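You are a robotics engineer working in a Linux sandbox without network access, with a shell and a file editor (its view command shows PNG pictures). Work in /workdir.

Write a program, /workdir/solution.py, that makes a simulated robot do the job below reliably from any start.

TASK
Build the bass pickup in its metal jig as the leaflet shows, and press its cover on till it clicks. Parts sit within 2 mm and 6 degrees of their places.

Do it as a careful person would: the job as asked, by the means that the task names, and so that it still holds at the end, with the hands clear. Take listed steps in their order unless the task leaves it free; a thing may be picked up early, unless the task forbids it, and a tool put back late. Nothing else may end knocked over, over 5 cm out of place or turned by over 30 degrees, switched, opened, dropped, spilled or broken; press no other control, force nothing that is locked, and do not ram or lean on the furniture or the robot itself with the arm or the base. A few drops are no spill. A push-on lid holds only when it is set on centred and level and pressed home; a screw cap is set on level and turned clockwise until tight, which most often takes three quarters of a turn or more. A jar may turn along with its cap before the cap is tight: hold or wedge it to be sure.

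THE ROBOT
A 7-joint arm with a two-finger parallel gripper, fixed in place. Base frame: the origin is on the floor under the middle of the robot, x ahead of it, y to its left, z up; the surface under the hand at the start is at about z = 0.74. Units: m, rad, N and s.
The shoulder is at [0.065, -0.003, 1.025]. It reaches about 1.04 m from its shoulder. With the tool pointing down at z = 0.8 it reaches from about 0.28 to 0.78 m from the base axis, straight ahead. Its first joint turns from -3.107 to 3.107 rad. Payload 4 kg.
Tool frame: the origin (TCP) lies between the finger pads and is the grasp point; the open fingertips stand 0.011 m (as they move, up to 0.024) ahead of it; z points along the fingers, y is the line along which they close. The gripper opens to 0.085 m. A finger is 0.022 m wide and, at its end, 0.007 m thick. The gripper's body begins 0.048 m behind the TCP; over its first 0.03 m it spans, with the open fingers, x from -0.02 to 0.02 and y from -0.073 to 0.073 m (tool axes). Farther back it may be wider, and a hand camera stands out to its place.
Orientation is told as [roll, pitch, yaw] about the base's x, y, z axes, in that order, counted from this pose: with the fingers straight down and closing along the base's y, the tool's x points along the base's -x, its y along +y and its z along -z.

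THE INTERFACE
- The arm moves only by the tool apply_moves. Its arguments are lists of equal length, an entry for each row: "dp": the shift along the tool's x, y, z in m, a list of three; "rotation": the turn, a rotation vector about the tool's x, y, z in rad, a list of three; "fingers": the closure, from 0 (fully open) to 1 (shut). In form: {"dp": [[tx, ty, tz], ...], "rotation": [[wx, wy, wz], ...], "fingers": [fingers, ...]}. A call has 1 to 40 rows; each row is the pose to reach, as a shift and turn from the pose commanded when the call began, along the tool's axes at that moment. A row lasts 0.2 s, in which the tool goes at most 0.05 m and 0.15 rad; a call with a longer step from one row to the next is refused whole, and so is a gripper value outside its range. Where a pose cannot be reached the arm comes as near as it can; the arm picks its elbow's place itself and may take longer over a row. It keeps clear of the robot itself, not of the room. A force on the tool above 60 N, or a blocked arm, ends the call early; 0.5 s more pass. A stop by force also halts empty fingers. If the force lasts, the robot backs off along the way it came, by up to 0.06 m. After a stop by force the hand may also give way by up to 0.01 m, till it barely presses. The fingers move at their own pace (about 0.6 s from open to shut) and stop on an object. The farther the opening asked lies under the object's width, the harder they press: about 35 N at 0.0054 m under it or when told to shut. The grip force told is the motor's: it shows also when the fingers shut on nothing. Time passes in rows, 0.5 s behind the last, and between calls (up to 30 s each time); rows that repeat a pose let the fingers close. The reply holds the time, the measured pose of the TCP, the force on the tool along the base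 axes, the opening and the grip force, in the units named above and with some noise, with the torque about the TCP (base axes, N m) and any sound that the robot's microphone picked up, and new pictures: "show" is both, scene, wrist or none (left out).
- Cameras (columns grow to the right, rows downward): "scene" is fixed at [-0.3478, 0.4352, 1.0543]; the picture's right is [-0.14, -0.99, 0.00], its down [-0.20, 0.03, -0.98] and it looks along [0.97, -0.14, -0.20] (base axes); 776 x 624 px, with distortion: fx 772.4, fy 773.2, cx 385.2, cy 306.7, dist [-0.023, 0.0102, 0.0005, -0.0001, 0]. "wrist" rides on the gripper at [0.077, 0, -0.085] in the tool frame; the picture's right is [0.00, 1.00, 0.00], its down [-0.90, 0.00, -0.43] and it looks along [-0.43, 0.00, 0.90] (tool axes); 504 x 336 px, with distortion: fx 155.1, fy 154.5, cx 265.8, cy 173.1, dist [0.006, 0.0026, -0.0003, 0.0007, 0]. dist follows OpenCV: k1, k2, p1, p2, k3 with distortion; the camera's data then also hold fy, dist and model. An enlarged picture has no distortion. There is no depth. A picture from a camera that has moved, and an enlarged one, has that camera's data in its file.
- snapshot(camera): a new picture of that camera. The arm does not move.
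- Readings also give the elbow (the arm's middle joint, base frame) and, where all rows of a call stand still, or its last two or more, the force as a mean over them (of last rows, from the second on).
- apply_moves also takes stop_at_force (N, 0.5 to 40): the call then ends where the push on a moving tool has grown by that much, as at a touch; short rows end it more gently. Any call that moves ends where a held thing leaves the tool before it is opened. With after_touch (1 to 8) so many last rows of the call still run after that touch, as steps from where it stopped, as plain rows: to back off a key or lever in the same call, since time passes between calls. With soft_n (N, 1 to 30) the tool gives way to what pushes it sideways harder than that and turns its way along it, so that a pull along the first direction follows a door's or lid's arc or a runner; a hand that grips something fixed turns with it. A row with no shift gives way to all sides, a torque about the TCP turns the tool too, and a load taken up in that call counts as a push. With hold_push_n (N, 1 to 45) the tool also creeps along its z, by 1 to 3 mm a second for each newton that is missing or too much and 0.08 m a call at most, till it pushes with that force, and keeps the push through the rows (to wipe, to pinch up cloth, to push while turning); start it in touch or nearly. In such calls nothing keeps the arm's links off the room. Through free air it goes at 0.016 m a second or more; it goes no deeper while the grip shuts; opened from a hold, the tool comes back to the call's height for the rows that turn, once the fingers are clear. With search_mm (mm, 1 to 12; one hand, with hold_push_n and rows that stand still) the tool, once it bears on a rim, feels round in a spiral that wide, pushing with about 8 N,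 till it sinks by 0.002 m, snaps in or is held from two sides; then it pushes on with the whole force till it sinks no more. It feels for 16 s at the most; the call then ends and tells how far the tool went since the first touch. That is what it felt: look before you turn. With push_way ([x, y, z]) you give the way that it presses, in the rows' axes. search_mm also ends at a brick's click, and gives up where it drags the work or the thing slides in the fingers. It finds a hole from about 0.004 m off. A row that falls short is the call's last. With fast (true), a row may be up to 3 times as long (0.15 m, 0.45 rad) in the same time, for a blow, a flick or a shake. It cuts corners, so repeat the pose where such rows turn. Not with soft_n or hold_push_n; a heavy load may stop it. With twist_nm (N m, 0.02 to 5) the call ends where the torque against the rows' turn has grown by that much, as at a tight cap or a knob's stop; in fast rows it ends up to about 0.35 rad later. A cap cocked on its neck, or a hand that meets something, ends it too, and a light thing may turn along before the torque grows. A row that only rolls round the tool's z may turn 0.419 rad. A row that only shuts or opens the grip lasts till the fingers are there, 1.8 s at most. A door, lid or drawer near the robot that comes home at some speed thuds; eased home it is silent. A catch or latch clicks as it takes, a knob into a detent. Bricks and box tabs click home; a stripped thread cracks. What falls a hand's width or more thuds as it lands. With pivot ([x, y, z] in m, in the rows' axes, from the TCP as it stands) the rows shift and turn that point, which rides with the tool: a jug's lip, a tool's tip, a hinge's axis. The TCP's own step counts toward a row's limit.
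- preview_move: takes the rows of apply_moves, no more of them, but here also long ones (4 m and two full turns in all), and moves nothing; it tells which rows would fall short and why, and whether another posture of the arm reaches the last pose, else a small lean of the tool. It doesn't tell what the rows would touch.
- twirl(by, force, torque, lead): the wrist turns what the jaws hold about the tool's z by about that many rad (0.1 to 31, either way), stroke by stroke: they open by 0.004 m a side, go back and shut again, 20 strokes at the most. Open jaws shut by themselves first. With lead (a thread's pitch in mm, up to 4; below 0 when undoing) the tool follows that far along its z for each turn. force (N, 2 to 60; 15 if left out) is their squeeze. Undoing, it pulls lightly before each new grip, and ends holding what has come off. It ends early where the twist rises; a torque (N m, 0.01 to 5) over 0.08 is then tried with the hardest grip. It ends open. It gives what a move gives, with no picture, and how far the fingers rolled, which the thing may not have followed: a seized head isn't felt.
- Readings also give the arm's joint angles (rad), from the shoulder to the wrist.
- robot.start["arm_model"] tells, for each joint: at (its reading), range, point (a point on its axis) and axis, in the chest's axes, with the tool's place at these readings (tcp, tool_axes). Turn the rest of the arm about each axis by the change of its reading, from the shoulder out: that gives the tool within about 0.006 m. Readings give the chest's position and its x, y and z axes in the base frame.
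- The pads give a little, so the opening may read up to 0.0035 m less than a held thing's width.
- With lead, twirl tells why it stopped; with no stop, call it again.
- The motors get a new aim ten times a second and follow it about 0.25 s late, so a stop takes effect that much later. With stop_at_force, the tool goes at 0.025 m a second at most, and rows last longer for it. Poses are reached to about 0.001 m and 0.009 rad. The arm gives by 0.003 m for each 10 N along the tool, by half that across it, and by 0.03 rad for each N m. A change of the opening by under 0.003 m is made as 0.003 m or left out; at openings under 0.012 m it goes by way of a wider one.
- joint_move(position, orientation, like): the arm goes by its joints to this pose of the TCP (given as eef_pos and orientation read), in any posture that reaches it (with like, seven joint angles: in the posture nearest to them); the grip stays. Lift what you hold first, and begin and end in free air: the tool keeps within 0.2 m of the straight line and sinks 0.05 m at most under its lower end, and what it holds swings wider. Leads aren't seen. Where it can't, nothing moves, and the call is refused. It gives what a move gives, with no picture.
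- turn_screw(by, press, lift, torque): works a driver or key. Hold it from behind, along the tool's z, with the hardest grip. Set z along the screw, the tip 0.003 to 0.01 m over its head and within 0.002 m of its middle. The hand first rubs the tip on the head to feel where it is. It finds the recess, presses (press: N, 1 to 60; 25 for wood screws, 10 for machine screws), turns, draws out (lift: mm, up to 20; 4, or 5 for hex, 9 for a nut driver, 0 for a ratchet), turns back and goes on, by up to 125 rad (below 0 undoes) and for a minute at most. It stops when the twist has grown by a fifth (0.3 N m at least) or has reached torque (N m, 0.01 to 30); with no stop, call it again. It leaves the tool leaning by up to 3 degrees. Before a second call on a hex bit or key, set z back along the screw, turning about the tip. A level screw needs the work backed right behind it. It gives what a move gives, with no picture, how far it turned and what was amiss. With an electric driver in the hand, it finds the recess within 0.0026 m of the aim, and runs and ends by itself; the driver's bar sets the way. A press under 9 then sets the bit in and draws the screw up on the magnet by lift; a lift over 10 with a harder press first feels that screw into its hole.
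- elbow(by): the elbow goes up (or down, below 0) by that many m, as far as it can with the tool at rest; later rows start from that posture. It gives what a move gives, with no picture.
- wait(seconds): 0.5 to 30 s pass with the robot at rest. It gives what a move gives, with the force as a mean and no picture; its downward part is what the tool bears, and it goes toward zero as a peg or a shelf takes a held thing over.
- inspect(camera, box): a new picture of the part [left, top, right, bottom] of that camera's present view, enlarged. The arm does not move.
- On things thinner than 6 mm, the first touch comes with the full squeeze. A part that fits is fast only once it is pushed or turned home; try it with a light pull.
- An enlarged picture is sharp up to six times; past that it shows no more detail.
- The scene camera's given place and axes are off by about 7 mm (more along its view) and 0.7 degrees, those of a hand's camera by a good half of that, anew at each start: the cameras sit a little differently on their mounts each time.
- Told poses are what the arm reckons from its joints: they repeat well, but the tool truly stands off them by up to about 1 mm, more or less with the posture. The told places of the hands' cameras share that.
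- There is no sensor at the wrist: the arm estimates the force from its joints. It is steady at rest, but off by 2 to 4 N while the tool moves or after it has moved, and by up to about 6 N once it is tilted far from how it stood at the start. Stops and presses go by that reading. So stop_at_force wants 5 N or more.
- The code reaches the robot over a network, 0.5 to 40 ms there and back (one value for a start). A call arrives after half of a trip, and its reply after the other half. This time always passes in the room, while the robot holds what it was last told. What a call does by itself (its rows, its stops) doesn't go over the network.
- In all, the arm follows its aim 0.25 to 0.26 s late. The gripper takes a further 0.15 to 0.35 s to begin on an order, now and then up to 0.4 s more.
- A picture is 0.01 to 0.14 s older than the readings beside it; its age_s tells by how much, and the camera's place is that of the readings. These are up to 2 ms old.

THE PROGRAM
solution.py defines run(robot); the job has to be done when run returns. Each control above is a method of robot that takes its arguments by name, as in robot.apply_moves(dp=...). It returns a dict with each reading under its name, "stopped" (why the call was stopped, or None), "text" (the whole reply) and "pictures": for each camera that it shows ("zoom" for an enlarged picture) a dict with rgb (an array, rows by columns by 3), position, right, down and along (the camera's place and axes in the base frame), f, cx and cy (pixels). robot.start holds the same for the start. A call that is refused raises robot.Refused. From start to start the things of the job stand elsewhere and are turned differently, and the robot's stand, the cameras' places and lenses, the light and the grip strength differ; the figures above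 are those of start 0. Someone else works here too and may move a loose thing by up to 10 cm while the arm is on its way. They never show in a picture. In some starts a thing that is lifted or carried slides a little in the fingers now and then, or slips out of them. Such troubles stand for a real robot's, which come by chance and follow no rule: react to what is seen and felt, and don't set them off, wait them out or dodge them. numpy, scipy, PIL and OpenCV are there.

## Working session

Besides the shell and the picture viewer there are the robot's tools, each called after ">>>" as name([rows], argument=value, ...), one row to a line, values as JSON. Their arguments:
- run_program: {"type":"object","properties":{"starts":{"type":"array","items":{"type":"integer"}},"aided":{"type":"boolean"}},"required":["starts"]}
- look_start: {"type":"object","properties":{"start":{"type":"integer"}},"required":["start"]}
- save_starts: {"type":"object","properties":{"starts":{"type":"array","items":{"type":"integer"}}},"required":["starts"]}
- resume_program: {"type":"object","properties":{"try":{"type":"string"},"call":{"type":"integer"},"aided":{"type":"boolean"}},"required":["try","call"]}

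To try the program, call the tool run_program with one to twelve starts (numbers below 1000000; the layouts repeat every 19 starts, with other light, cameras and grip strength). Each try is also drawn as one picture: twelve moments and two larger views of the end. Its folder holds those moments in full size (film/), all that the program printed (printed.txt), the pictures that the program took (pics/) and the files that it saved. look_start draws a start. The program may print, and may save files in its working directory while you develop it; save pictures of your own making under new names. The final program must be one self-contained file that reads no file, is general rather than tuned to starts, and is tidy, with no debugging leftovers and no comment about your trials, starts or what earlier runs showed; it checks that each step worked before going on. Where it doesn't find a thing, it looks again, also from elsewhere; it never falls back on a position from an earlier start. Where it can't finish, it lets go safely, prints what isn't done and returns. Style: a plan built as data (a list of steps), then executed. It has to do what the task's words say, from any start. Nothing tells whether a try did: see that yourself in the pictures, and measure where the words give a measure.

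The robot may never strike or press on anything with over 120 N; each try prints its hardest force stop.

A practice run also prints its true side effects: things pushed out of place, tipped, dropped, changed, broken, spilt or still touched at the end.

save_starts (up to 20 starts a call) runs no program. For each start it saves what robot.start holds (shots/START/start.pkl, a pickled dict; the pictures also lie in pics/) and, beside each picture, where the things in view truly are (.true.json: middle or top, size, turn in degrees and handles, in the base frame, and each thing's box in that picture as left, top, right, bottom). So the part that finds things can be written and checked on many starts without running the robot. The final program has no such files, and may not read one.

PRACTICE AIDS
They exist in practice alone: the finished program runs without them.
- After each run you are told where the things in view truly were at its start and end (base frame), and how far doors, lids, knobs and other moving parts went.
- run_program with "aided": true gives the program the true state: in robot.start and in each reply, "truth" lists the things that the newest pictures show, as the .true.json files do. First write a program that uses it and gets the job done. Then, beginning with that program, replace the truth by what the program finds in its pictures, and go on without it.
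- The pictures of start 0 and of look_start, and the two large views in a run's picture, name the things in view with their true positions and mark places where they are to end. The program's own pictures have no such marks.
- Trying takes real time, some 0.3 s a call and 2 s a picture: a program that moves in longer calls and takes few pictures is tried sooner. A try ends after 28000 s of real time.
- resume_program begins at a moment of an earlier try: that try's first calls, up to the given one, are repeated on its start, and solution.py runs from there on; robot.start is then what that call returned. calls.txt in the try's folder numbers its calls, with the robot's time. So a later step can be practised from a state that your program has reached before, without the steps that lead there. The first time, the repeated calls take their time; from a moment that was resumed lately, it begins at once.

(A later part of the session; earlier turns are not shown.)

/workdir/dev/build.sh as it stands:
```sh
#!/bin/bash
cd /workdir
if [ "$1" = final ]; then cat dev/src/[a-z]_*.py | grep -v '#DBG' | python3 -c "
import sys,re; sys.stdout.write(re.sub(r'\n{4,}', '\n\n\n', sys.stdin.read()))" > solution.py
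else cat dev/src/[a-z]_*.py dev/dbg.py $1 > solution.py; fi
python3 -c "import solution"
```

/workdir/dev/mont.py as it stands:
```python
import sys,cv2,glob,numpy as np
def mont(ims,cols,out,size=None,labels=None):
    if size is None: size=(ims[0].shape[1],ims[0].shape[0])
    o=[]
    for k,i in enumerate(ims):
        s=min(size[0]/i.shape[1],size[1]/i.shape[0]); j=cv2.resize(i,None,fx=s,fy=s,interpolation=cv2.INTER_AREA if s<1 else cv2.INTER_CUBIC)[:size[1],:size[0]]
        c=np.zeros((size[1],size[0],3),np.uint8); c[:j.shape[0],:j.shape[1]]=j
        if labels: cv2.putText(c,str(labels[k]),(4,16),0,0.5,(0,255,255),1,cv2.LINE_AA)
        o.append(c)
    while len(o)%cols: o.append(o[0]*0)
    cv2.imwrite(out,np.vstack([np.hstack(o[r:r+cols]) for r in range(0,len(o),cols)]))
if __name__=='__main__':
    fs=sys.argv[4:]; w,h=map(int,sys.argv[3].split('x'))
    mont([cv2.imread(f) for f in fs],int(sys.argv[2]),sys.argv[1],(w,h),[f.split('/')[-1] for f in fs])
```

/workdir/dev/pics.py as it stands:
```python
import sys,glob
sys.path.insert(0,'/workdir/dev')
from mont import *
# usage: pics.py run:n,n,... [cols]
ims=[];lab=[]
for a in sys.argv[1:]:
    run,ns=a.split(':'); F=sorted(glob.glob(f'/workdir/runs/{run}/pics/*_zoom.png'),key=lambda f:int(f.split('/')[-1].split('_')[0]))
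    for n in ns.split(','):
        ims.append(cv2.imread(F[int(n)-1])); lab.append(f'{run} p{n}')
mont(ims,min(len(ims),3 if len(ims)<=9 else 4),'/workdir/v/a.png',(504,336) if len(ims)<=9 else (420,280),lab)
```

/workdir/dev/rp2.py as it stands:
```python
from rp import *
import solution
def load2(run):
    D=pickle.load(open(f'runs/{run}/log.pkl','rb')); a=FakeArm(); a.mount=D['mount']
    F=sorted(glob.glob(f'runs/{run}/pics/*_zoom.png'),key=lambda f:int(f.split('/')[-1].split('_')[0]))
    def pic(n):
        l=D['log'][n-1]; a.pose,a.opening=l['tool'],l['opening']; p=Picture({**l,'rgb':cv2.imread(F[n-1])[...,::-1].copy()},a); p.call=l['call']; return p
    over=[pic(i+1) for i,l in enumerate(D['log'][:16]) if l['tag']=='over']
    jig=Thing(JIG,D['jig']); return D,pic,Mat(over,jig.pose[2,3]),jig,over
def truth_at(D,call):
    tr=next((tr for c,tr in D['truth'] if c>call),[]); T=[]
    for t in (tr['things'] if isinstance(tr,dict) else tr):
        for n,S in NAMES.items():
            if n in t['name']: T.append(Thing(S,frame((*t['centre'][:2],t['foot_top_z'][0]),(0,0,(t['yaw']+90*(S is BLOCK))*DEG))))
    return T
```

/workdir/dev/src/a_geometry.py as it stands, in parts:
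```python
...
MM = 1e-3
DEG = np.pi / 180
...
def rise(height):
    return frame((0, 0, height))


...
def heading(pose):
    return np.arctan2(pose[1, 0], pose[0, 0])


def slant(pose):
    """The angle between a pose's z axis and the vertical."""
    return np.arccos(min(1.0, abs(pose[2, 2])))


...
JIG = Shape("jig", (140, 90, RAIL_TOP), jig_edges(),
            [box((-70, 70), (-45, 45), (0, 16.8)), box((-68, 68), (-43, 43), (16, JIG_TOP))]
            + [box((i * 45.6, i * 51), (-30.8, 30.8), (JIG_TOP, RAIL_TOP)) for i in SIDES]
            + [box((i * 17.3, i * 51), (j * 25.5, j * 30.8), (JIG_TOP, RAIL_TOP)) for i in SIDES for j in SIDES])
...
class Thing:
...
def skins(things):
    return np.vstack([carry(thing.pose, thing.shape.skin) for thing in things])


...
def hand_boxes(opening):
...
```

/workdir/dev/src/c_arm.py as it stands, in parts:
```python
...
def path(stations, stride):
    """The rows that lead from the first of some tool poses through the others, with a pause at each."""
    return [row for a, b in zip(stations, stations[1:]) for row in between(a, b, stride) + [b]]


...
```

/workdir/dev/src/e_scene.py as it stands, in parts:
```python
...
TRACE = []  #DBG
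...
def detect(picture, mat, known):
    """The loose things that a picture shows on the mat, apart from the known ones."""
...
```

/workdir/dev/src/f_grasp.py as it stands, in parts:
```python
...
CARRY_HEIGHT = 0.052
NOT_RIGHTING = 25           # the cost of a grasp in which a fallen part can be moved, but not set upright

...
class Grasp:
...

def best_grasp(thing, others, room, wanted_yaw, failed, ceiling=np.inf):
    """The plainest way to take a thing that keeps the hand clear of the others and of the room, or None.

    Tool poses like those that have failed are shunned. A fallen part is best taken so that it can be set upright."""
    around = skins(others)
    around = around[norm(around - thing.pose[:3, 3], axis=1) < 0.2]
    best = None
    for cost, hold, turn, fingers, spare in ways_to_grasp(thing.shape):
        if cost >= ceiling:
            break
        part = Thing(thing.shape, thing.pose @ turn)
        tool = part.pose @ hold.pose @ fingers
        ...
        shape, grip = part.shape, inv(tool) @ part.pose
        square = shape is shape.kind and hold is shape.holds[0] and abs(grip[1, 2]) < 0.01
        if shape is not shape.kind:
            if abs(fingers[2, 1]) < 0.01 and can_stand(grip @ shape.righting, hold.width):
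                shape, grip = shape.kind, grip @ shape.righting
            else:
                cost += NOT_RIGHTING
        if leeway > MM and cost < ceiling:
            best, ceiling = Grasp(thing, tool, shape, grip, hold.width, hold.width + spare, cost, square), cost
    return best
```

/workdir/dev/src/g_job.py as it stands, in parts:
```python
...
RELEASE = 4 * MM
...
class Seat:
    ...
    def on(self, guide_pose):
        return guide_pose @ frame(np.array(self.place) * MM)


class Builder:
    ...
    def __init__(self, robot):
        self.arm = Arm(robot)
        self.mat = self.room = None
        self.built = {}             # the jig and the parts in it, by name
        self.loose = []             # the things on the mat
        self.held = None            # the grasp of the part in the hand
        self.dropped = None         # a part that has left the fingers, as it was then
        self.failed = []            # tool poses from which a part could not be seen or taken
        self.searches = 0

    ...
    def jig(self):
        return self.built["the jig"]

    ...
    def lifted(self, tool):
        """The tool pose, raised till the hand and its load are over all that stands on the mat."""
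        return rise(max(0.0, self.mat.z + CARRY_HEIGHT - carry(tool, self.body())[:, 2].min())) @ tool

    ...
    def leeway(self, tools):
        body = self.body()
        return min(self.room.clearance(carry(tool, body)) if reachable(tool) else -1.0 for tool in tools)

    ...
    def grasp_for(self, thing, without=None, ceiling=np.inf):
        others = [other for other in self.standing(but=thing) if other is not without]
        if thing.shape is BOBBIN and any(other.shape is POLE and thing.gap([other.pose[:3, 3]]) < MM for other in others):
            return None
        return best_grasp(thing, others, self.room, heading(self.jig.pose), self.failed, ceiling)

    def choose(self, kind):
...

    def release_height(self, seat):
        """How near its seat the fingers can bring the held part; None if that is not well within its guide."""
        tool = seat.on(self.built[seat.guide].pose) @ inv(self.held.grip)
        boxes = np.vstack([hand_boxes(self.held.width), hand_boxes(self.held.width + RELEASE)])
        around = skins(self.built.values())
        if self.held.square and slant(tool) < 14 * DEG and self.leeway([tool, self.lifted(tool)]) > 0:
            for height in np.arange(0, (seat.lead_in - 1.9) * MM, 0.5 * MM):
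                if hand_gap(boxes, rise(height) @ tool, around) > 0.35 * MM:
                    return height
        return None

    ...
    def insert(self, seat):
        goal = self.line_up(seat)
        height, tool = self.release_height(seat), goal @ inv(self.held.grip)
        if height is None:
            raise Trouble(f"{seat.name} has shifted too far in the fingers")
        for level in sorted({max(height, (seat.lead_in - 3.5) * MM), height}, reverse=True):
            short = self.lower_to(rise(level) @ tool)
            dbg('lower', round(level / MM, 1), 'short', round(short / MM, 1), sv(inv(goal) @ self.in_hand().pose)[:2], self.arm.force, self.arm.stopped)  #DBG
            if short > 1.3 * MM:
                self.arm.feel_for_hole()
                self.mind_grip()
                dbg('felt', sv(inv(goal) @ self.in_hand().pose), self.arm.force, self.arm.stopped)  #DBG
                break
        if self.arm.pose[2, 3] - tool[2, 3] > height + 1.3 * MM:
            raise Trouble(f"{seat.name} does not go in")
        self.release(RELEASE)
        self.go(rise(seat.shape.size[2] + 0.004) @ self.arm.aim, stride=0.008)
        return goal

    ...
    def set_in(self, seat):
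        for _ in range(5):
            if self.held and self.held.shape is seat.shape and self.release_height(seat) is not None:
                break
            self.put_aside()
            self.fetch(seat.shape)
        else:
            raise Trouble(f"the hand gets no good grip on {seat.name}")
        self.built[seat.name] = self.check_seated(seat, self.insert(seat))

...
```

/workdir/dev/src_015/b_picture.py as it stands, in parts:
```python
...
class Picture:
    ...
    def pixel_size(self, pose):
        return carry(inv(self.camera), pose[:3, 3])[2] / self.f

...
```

View /workdir/start0/pics/000_scene.png

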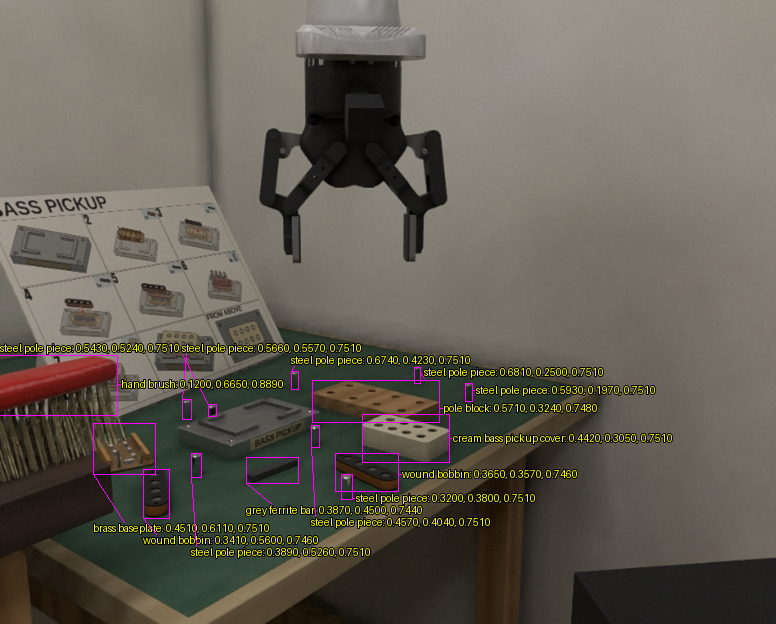

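```bash
cd /workdir; cp -r dev/src dev/src_020; cat > /tmp/e.py <<'E'
import sys; sys.path.insert(0,'dev'); from ed import *
sub('f_grasp.py',
'NOT_RIGHTING = 25 ', 'REGRASPING = 4              # the cost of a grasp in which a part cannot be set in\nNOT_RIGHTING = 25 ',
'def best_grasp(thing, others, room, wanted_yaw, failed, ceiling=np.inf):', 'def best_grasp(thing, others, room, wanted_yaw, failed, serves, ceiling=np.inf):',
'''    Tool poses like those that have failed are shunned. A fallen part is best taken so that it can be set upright."""''',
'''    Tool poses like those that have failed are shunned, and so are grasps that do not serve to set the part in.
    A fallen part is best taken so that it can be set upright."""''',
'''            best, ceiling = Grasp(thing, tool, shape, grip, hold.width, hold.width + spare, cost, square), cost
''','''            grasp = Grasp(thing, tool, shape, grip, hold.width, hold.width + spare, cost, square)
            grasp.cost += REGRASPING * (square and not serves(grasp))
            if grasp.cost < ceiling:
                best, ceiling = grasp, grasp.cost
''')
sub('g_job.py',
'''        self.held = None            # the grasp''','''        self.seat = None            # the seat that is being filled
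        self.held = None            # the grasp''',
'''        return best_grasp(thing, others, self.room, heading(self.jig.pose), self.failed, ceiling)
''','''        return best_grasp(thing, others, self.room, heading(self.jig.pose), self.failed, self.serves, ceiling)

    def serves(self, grasp):
        return grasp.shape is not self.seat.shape or self.release_height(grasp) is not None
''',
'''    def release_height(self, seat):
        """How near its seat the fingers can bring the held part; None if that is not well within its guide."""
        tool = seat.on(self.built[seat.guide].pose) @ inv(self.held.grip)
        boxes = np.vstack([hand_boxes(self.held.width), hand_boxes(self.held.width + RELEASE)])
        around = skins(self.built.values())
        if self.held.square and slant(tool) < 14 * DEG and self.leeway([tool, self.lifted(tool)]) > 0:
            for height in np.arange(0, (seat.lead_in - 1.9) * MM, 0.5 * MM):''',
'''    def release_height(self, grasp):
        """How near its seat the fingers can bring a part in this grasp; None if that is not well within its guide."""
        tool = self.seat.on(self.built[self.seat.guide].pose) @ inv(grasp.grip)
        boxes = np.vstack([hand_boxes(grasp.width), hand_boxes(grasp.width + RELEASE)])
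        around = skins(self.built.values())
        if grasp.square and slant(tool) < 14 * DEG and self.leeway([tool, rise(0.03) @ tool]) > 0:
            for height in np.arange(0, (self.seat.lead_in - 1.9) * MM, 0.5 * MM):''',
'self.release_height(seat), goal @','self.release_height(self.held), goal @',
'''        for _ in range(5):
            if self.held and self.held.shape is seat.shape and self.release_height(seat) is not None:''',
'''        self.seat = seat
        for _ in range(5):
            if self.held and self.held.shape is seat.shape and self.serves(self.held):''')
E
python3 /tmp/e.py; dev/build.sh; grep -n "ferrite\|aside\|pick" runs/020_start10/dbg.txt | head -24; cat dev/q1.py
```

```text
20:[55/p25] pick [ 38.    -1.88  37.43  -0.   179.56  12.56] cost 11.4 open 37 slant 8
24:[63/p25] aside [266.12 540.44 739.37   0.     0.   -45.04] 2.1 [ 0.  -0.3  3.4]
27:[68/p26] pick [ 12.     0.    26.11   0.   180.     0.  ] cost 1.3 open 56 slant 0
41:[84/p30] look ferrite bar [359.37 722.52 739.43   0.     0.   177.54] [-0.12 -0.07]
42:[84/p30] pick [  -7.21    0.     21.56 -104.09  104.09  -37.89] cost 16.1 open 71 slant 40
46:[92/p30] aside [ 393.48  667.64  739.37   -0.     -0.   -135.04] 2.8 [ 0.7 -1.   5.6]
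48:[96/p31] look ferrite bar [ 393.48  667.64  739.37   -0.     -0.   -135.04] [-0.46  0.61]
49:[96/p31] pick [ -0.42  -0.    27.47  -0.   172.    -0.  ] cost 2.2 open 23 slant 8
53:[104/p31] aside [ 393.48  667.64  739.37   -0.     -0.   -135.04] 1.4 [-0.6 -0.3  4.3]
55:[109/p32] look ferrite bar [ 393.48  667.64  739.37   -0.     -0.   -135.04] [-0.25 -0.27]
56:[109/p32] pick [ -0.42   0.    27.47   0.   172.    -0.  ] cost 2.2 open 23 slant 8
60:[117/p32] aside [ 393.48  667.64  739.37   -0.     -0.   -135.04] 1.3 [-0.5  0.8  1.9]
62:[122/p33] look ferrite bar [ 393.48  667.64  739.37   -0.     -0.   -135.04] [ 0.07 -0.09]
63:[122/p33] pick [ -0.42  -0.    27.47   0.   172.     0.  ] cost 2.2 open 23 slant 8
67:[130/p33] aside [ 393.48  667.64  739.37   -0.     -0.   -135.04] 1.3 [-0.2  2.2  1.9]
69:[135/p34] look ferrite bar [ 393.48  667.64  739.37   -0.     -0.   -135.04] [ 0.03 -0.29]
70:[135/p34] pick [ -0.42  -0.    27.47  -0.   172.    -0.  ] cost 2.2 open 23 slant 8
73:[140/p34] PRINT Trying to set in the ferrite bar: the hand gets no good grip on the ferrite bar.
75:[144/p34] aside [ 393.48  667.64  739.37   -0.     -0.   -135.04] 2.4 [-0.6 -0.1  4.6]
77:[149/p35] look ferrite bar [ 393.48  667.64  739.37   -0.     -0.   -135.04] [0.95 0.11]
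78:[149/p35] pick [ -0.42  -0.    27.47  -0.   172.     0.  ] cost 2.2 open 23 slant 8
82:[157/p35] aside [ 393.48  667.64  739.37   -0.     -0.   -135.04] 0.8 [-1.4  0.5  2.7]
84:[162/p36] look ferrite bar [ 393.48  667.64  739.37   -0.     -0.   -135.04] [-0.14 -0.21]
85:[162/p36] pick [ -0.42  -0.    27.47   0.   172.     0.  ] cost 2.2 open 23 slant 8
from rp2 import *
for a in sys.argv[1:]:
    run,ns=a.split(':'); D,pic,mat,jig,over=load2(run)
    for n in ns.split(','):
        TRACE.clear(); t0=time.time(); F=detect(pic(int(n)),mat,[jig]); builtins.print(run,n,[f.shape.name for f in F],round(time.time()-t0,1))
        for t in TRACE: builtins.print('   ',t[0],t[1][:2,3]*1e3,np.array(t[2:7]),t[7])
```

```bash
cd /workdir; python3 dev/pics.py 020_start4:45,49,53,57,61,65,69,70,71
```

```text
(no output)
```

View /workdir/v/a.png

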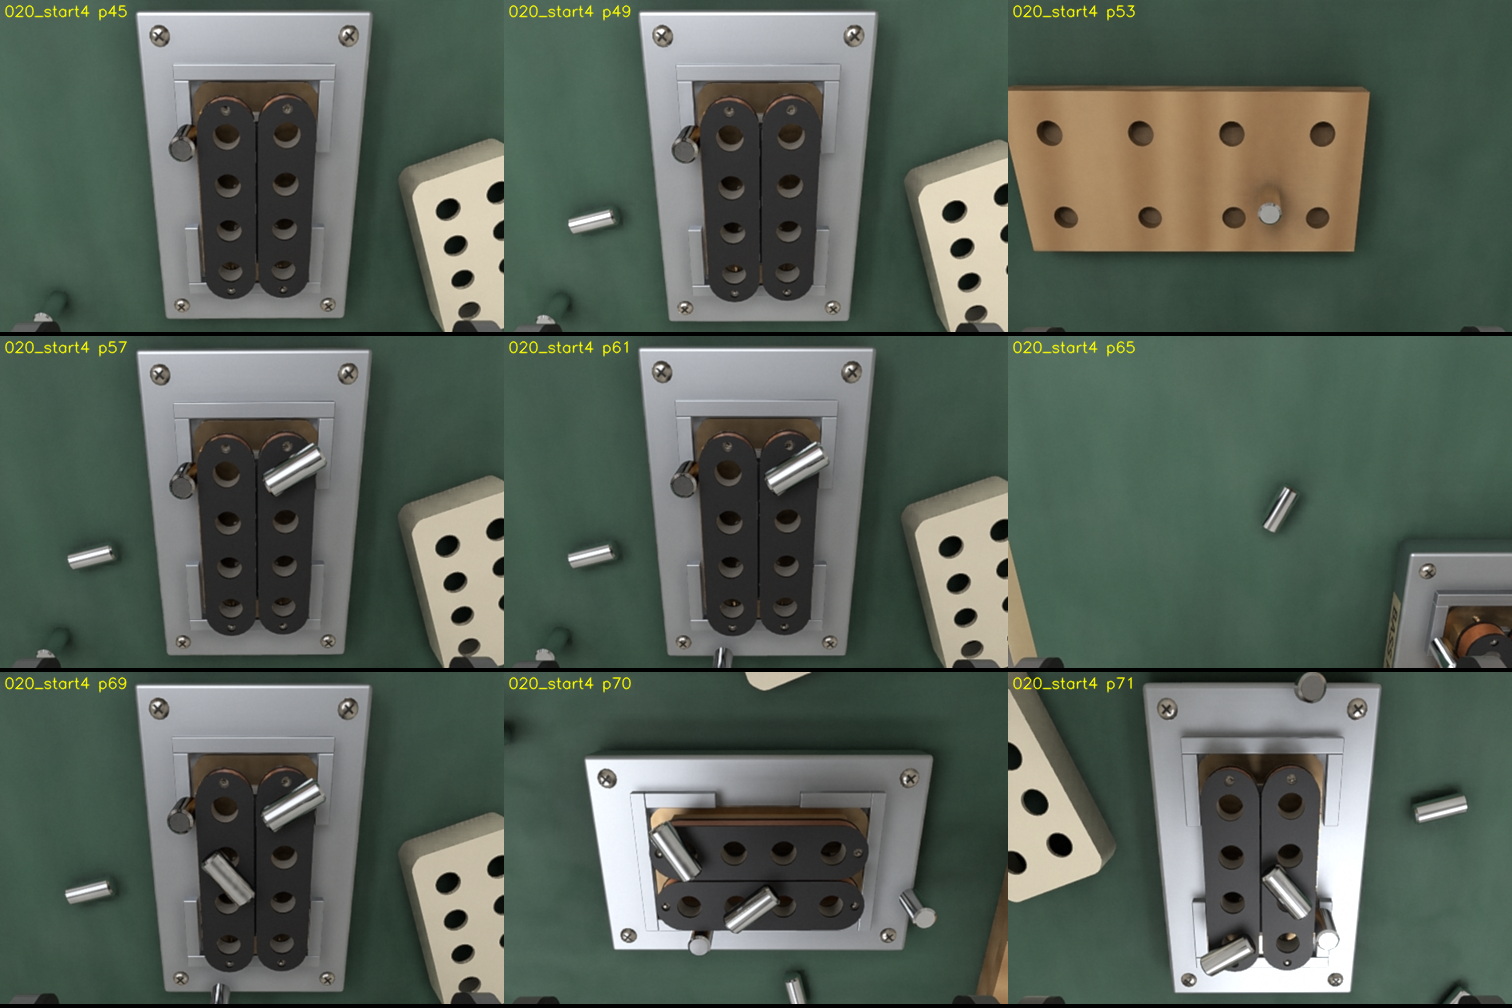

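```bash
cd /workdir; cat > dev/q4.py <<'E'
from rp2 import *
import builtins; P=builtins.print
run=sys.argv[1]; D,pic,mat,jig,over=load2(run)
c,tr=D['truth'][-1]
for t in (tr['things'] if isinstance(tr,dict) else tr):
    if 'steel' in t['name']: P(t); break
for n in sys.argv[2].split(','):
    p=pic(int(n)); TRACE.clear(); t0=time.time(); F=detect(p,mat,[Thing(JIG,jig.pose)]); P(run,n,[(f.shape.name[:4]+'L'*(f.shape is not f.shape.kind)) for f in F],round(time.time()-t0,1), 'px',round(p.pixel_size(jig.pose)/MM,2))
    for t in TRACE:
        if 'pole p' in t[0] and t[2]>.3: P('   ',t[1][:2,3].round(4)*1e3,round(heading(t[1])/DEG),np.array(t[2:8]),t[8])
E
python3 dev/q4.py 020_start4 49,65,66,67,70,71,74,75,76,77,78,79,80,81 2>&1 | head -90; ls runs/020_start4/pics/*zoom.png | wc -l
```

```text
{'name': 'steel pole piece', 'centre': [0.47, 0.345, 0.769], 'size': [0.01, 0.01, 0.022], 'yaw': 48.0, 'tilt': 0, 'foot_top_z': [0.758, 0.78]}
020_start4 49 ['poleL'] 1.0 px 0.47
    [391.3 335.1] 57 [0.59 0.   1.   1.   1.72 0.5 ] True
    [488.9 466.3] 68 [0.42 0.   0.36 1.   1.05 0.17] False
    [496.4 482.5] 65 [0.45 0.   0.43 0.84 1.08 0.  ] False
    [535.  442.6] -4 [0.74 1.   0.   1.   0.28 0.35] False
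    [517.7 450.6] -2 [0.83 1.   0.   1.   0.29 0.45] False
    [500.4 458.6] 2 [0.81 1.   0.   1.   0.29 0.54] False
    [552.5 434.8] -7 [0.95 0.   0.   0.42 0.46 0.25] False
    [487.  456.6] 1 [0.32 0.   0.   1.   1.13 0.09] False
    [479.  461.3] 4 [0.33 0.   0.27 1.   1.03 0.23] False
020_start4 65 ['poleL'] 0.3 px 0.55
    [298.3 392.7] 107 [0.74 0.   1.   1.   1.5  0.62] True
    [255.8 251.7] 135 [0.4  0.   0.55 0.68 1.13 0.35] False
    [247.4 260.1] 135 [0.39 0.   0.73 0.95 1.2  0.01] False
    [236.8 270.8] 135 [0.63 0.   0.73 0.59 1.2  0.  ] False
020_start4 66 [] 0.2 px 0.37
    [300.9 393.9] 109 [0.46 0.23 1.   1.   1.16 0.3 ] False
    [391.6 335.2] 65 [0.54 0.   1.   0.57 1.99 0.53] False
    [303.9 389.7] -133 [0.32 0.   0.87 1.   1.41 0.2 ] False
020_start4 67 ['poleL', 'poleL'] 0.1 px 0.4
    [298.6 393.4] 106 [0.78 0.   1.   1.   1.69 0.36] True
    [161.6 346.3] 135 [0.39 0.   0.92 0.7  1.27 0.07] False
    [169.8 337.9] 135 [0.54 0.   0.73 0.73 1.19 0.  ] True
020_start4 70 [] 0.4 px 0.47
    [391.  334.5] 57 [0.69 0.   1.   0.57 1.91 0.37] False
    [470.8 275.9] 45 [0.43 0.   0.52 0.77 0.91 0.  ] False
    [477.3 282.3] 45 [0.37 0.   0.57 1.   1.   0.  ] False
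    [480.8 285.8] 45 [0.37 0.   0.67 1.   1.06 0.  ] False
    [468.9 332.2] -97 [0.52 0.   1.   1.   1.59 0.47] False
020_start4 71 ['poleL'] 0.8 px 0.47
    [392.4 335. ] 62 [0.57 0.   1.   1.   1.71 0.42] True
    [493.1 450.4] 157 [0.41 0.   0.5  1.   0.88 0.15] False
    [535.7 430.8] 155 [0.38 0.   0.37 1.   0.96 0.  ] False
    [532.5 432.3] 155 [0.39 0.   0.36 1.   0.94 0.  ] False
    [500.  459.4] 80 [0.73 0.21 0.   1.   0.17 0.52] False
    [509.1 479.7] 78 [0.78 0.   0.   0.58 0.29 0.08] False
    [486.6 446. ] 88 [0.44 0.   0.48 1.   0.86 0.24] False
020_start4 74 ['poleL', 'poleL', 'poleL'] 1.0 px 0.66
    [353.3 356.7] 45 [0.86 0.   1.   1.   1.6  0.76] True
    [392.6 334.9] 58 [0.7  0.   1.   1.   1.67 0.62] True
    [299.2 393.2] 106 [0.72 0.   1.   1.   1.66 0.49] True
    [ 65.5 429.2] 134 [0.49 0.   0.   1.   1.23 0.47] False
    [ 71.  430.6] 158 [0.32 0.   0.   1.   1.2  0.42] False
020_start4 75 ['poleL', 'poleL', 'poleL'] 1.7 px 0.67
    [429.3 232.3] 45 [0.62 0.   0.5  1.   0.92 0.39] True
    [470.8 180. ] 135 [0.56 0.   0.58 1.   1.25 0.48] True
    [476.7 279.3] 45 [0.49 0.   0.36 1.   0.93 0.  ] False
    [443.9 246.9] 45 [0.5  0.   0.42 1.   0.91 0.  ] True
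    [470.5 199.9] -41 [0.51 0.   0.   1.   0.7  0.46] False
    [497.4 225.9] -30 [0.56 0.   0.   1.   0.72 0.44] False
020_start4 76 ['pole', 'poleL', 'poleL', 'poleL', 'pole', 'pole'] 0.4 px 0.76
    [352.1 357. ] 46 [0.93 0.   1.   1.   1.7  0.88] True
    [391.8 335. ] 59 [0.89 0.   1.   1.   1.68 0.68] True
    [299.  393.3] 106 [0.86 0.   1.   1.   1.55 0.62] True
    [392.8 519. ] 138 [0.92 0.   1.   1.   1.88 0.95] True
    [470.6 338.1] -83 [0.61 0.   1.   1.   1.61 0.68] True
020_start4 77 ['poleL', 'poleL', 'poleL', 'pole'] 0.9 px 0.76
    [352.1 357.1] 45 [0.89 0.   1.   1.   1.68 0.88] True
    [391.8 334.8] 59 [0.91 0.   1.   1.   1.67 0.84] True
    [299.  393.3] 106 [0.86 0.   1.   1.   1.56 0.61] True
    [240.6 623.9] 45 [0.45 0.   0.   1.   0.92 0.36] False
    [392.9 519. ] 138 [0.91 0.   1.   1.   1.83 0.95] True
020_start4 78 ['pole', 'pole'] 1.1 px 0.76
    [756.5 152.8] 45 [0.54 0.   0.73 0.68 1.17 0.02] False
    [608.    5.5] 45 [0.42 0.   0.88 0.82 1.25 0.02] False
    [666.1  63.4] 45 [0.37 0.   0.57 1.   1.18 0.01] False
    [615.4  13. ] 45 [0.39 0.   0.7  1.   1.18 0.1 ] False
    [470.5 338. ] -84 [0.61 0.   1.   1.   1.57 0.67] True
020_start4 79 ['poleL', 'poleL', 'poleL', 'pole', 'pole'] 1.7 px 0.99
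    [520.2 323.3] 44 [0.63 0.   0.5  1.   0.94 0.33] True
    [733.5 367.1] 137 [0.59 0.   0.65 0.52 1.48 0.  ] False
    [668.9 426.4] 137 [0.6  0.   0.42 1.   1.34 0.  ] True
    [715.1 384. ] 137 [0.58 0.   0.42 1.   1.32 0.  ] True
    [392.6 518.7] 139 [0.92 0.   1.   1.   1.79 0.92] True
    [551.6 281.7] -63 [0.63 0.   0.   1.   0.62 0.64] False
    [470.4 337.8] -84 [0.61 0.   1.   1.   1.54 0.64] True
    [526.4 308.1] -66 [0.6  0.   0.   1.   0.67 0.6 ] False
    [662.6 438.8] -6 [0.42 0.   0.   1.   0.89 0.3 ] False
    [571.4 282.2] -58 [0.37 0.   0.63 1.   1.28 0.31] False
    [513.1 575.7] 64 [0.3  0.   0.   1.   0.93 0.47] False
    [526.7 327.5] -63 [0.35 0.   0.46 1.   1.25 0.39] False
020_start4 80 ['poleL', 'pole', 'pole'] 1.6 px 1.0
    [444.9 641.5] 63 [0.37 0.   0.76 1.   1.36 0.33] False
    [454.5 623.2] 137 [0.6  0.   0.4  1.   1.15 0.  ] True
    [448.7 653.2] 70 [0.36 0.   0.55 1.   1.26 0.01] False
    [451.5 660.8] 69 [0.36 0.   0.73 1.   1.37 0.  ] False
    [392.7 518.9] 139 [0.95 0.   1.   1.   1.82 0.95] True
    [470.5 337.8] -84 [0.62 0.   1.   1.   1.57 0.65] True
    [443.1 629.4] 95 [0.34 0.   0.58 1.   1.25 0.16] False
81
```

```bash
cd /workdir; for r in 013_start8 015_start1 015_start8 015_start18 016_start8 017_start8; do echo "== $r"; grep -n -B3 "left the tool\|left the fingers" runs/$r/dbg.txt | cut -c1-170 | head -12; done; grep -c "slid" runs/*/dbg.txt | grep -v ":0"
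```

```text
== 013_start8
== 015_start1
122-[161/p49] travel [0.02 0.02 0.02 0.02 0.02]
123-[165/p49] shut 9.2 [0.9 1.1 0.6] [ 0.09 -0.24  0.14 -0.11  0.11  0.05]
124-[166/p49] travel [0.02 0.02 0.02 0.02 0.02]
125:[167/p49]    ! stopped in row 12: the held thing left the tool; the commanded pose is now the measured one None 
126:[167/p49] PRINT Trying to set in pole 3 of the rear bobbin: the pole piece left the fingers.
== 015_start8
37-[61/p31] travel [0. 0. 0. 0. 0.]
38-[65/p31] shut 10.8 [0.1 0.8 1.5] [-0.05  0.28  0.11  0.07  0.09 -0.33]
39-[66/p31] travel [0. 0. 0. 0. 0.]
40:[67/p31]    ! stopped in row 7: the held thing left the tool; the commanded pose is now the measured one None 
41:[67/p31] PRINT Trying to set in the ferrite bar: the ferrite bar left the fingers.
== 015_start18
16-[41/p25] travel [0.01 0.01 0.01 0.01 0.01]
17-[45/p25] shut 25.6 [ 0.9 -0.4  1.5] [ 0.21  0.11 -0.3  -0.09 -0.29 -0.03]
18-[46/p25] travel [0.01 0.01 0.01 0.01 0.01]
19:[47/p25]    ! stopped in row 4: the held thing left the tool; the commanded pose is now the measured one None 
20:[47/p25] PRINT Trying to set in the baseplate: the baseplate left the fingers.
--
50-[91/p40] travel [0.02 0.02 0.02 0.02 0.02]
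51-[95/p40] shut 10.8 [ 0.8 -0.6  0.5] [ 0.07 -0.39 -0.61  0.17  0.11  0.04]
52-[96/p40] travel [0.02 0.02 0.02 0.02 0.02]
53:[97/p40]    ! stopped in row 3: the held thing left the tool; the commanded pose is now the measured one None 
54:[97/p40] PRINT Trying to set in the ferrite bar: the ferrite bar left the fingers.
== 016_start8
== 017_start8
runs/014_start10/dbg.txt:5
runs/014_start4/dbg.txt:1grep: runs/013_start8/dbg.txt: No such file or directory
grep: runs/016_start8/dbg.txt: No such file or directory
grep: runs/017_start8/dbg.txt: No such file or directory
```

```bash
cd /workdir; cat > dev/q5.py <<'E'
from rp2 import *
import builtins; P=builtins.print
for run,ns in (('020_start4',(71,)),('020_start7',(73,77))):
    D,pic,mat,jig,over=load2(run)
    for n in ns:
        call=D['log'][n-1]['call']; tr=next((tr for c,tr in D['truth'] if c>=call),[])
        P(run,n,mat.z)
        for t in (tr['things'] if isinstance(tr,dict) else tr):
            if 'steel' in t['name'] or 'cover' in t['name']: P('  ',t['name'][:8],t['centre'],t['size'],t['yaw'],t['tilt'],t['foot_top_z'])
E
python3 dev/q5.py; python3 dev/pics.py 020_start7:47,51,55,59,63,71,75,76,77
```

```text
020_start4 71 0.7392652198206183
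   steel po [0.47, 0.345, 0.769] [0.01, 0.01, 0.022] 48.0 0 [0.758, 0.78]
   steel po [0.299, 0.394, 0.745] [0.01, 0.01, 0.022] 16.0 90 [0.74, 0.75]
   steel po [0.397, 0.404, 0.774] [0.01, 0.01, 0.022] -57.0 0 [0.763, 0.786]
   steel po [0.392, 0.519, 0.751] [0.01, 0.01, 0.022] 80.0 0 [0.74, 0.762]
   steel po [0.425, 0.401, 0.786] [0.01, 0.01, 0.022] -96.0 90 [0.779, 0.792]
   steel po [0.392, 0.336, 0.745] [0.01, 0.01, 0.022] -30.0 90 [0.739, 0.75]
   steel po [0.422, 0.437, 0.786] [0.01, 0.01, 0.022] -12.0 90 [0.78, 0.792]
   steel po [0.531, 0.272, 0.767] [0.01, 0.01, 0.022] -116.0 0 [0.756, 0.778]
   cream ba [0.53, 0.457, 0.751] [0.09, 0.049, 0.022] 155.0 0 [0.74, 0.762]
   steel pa [0.325, 0.849, 0.865] [0.1, 0.098, 0.03] -45.0 0 [0.85, 0.88]
020_start7 73 0.7390636489511119
   steel po [0.472, 0.184, 0.745] [0.01, 0.01, 0.022] 140.0 90 [0.739, 0.75]
   steel po [0.595, 0.232, 0.751] [0.01, 0.01, 0.022] -9.0 0 [0.74, 0.762]
   steel po [0.445, 0.317, 0.792] [0.01, 0.01, 0.022] -35.0 0 [0.781, 0.803]
   steel po [0.484, 0.313, 0.786] [0.01, 0.01, 0.022] -131.0 90 [0.78, 0.792]
   steel po [0.461, 0.289, 0.786] [0.01, 0.01, 0.022] -129.0 90 [0.78, 0.791]
   steel po [0.328, 0.271, 0.745] [0.01, 0.01, 0.022] 113.0 90 [0.739, 0.751]
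   steel po [0.471, 0.518, 0.745] [0.01, 0.01, 0.022] -91.0 90 [0.738, 0.751]
   steel po [0.549, 0.162, 0.767] [0.01, 0.01, 0.022] -96.0 0 [0.756, 0.778]
   cream ba [0.639, 0.28, 0.751] [0.09, 0.049, 0.022] -40.0 0 [0.74, 0.762]
020_start7 77 0.7390636489511119
   steel po [0.472, 0.184, 0.745] [0.01, 0.01, 0.022] 140.0 90 [0.739, 0.75]
   steel po [0.595, 0.232, 0.751] [0.01, 0.01, 0.022] -9.0 0 [0.74, 0.762]
   steel po [0.445, 0.317, 0.792] [0.01, 0.01, 0.022] -35.0 0 [0.781, 0.803]
   steel po [0.471, 0.302, 0.785] [0.01, 0.01, 0.022] 48.0 90 [0.78, 0.791]
   steel po [0.461, 0.29, 0.786] [0.01, 0.01, 0.022] -129.0 90 [0.78, 0.791]
   steel po [0.328, 0.271, 0.745] [0.01, 0.01, 0.022] 113.0 90 [0.739, 0.751]
   steel po [0.471, 0.518, 0.745] [0.01, 0.01, 0.022] -91.0 90 [0.738, 0.751]
   steel po [0.549, 0.162, 0.767] [0.01, 0.01, 0.022] -96.0 0 [0.756, 0.778]
   cream ba [0.519, 0.249, 0.771] [0.09, 0.049, 0.022] -45.0 28 [0.74, 0.802]
```

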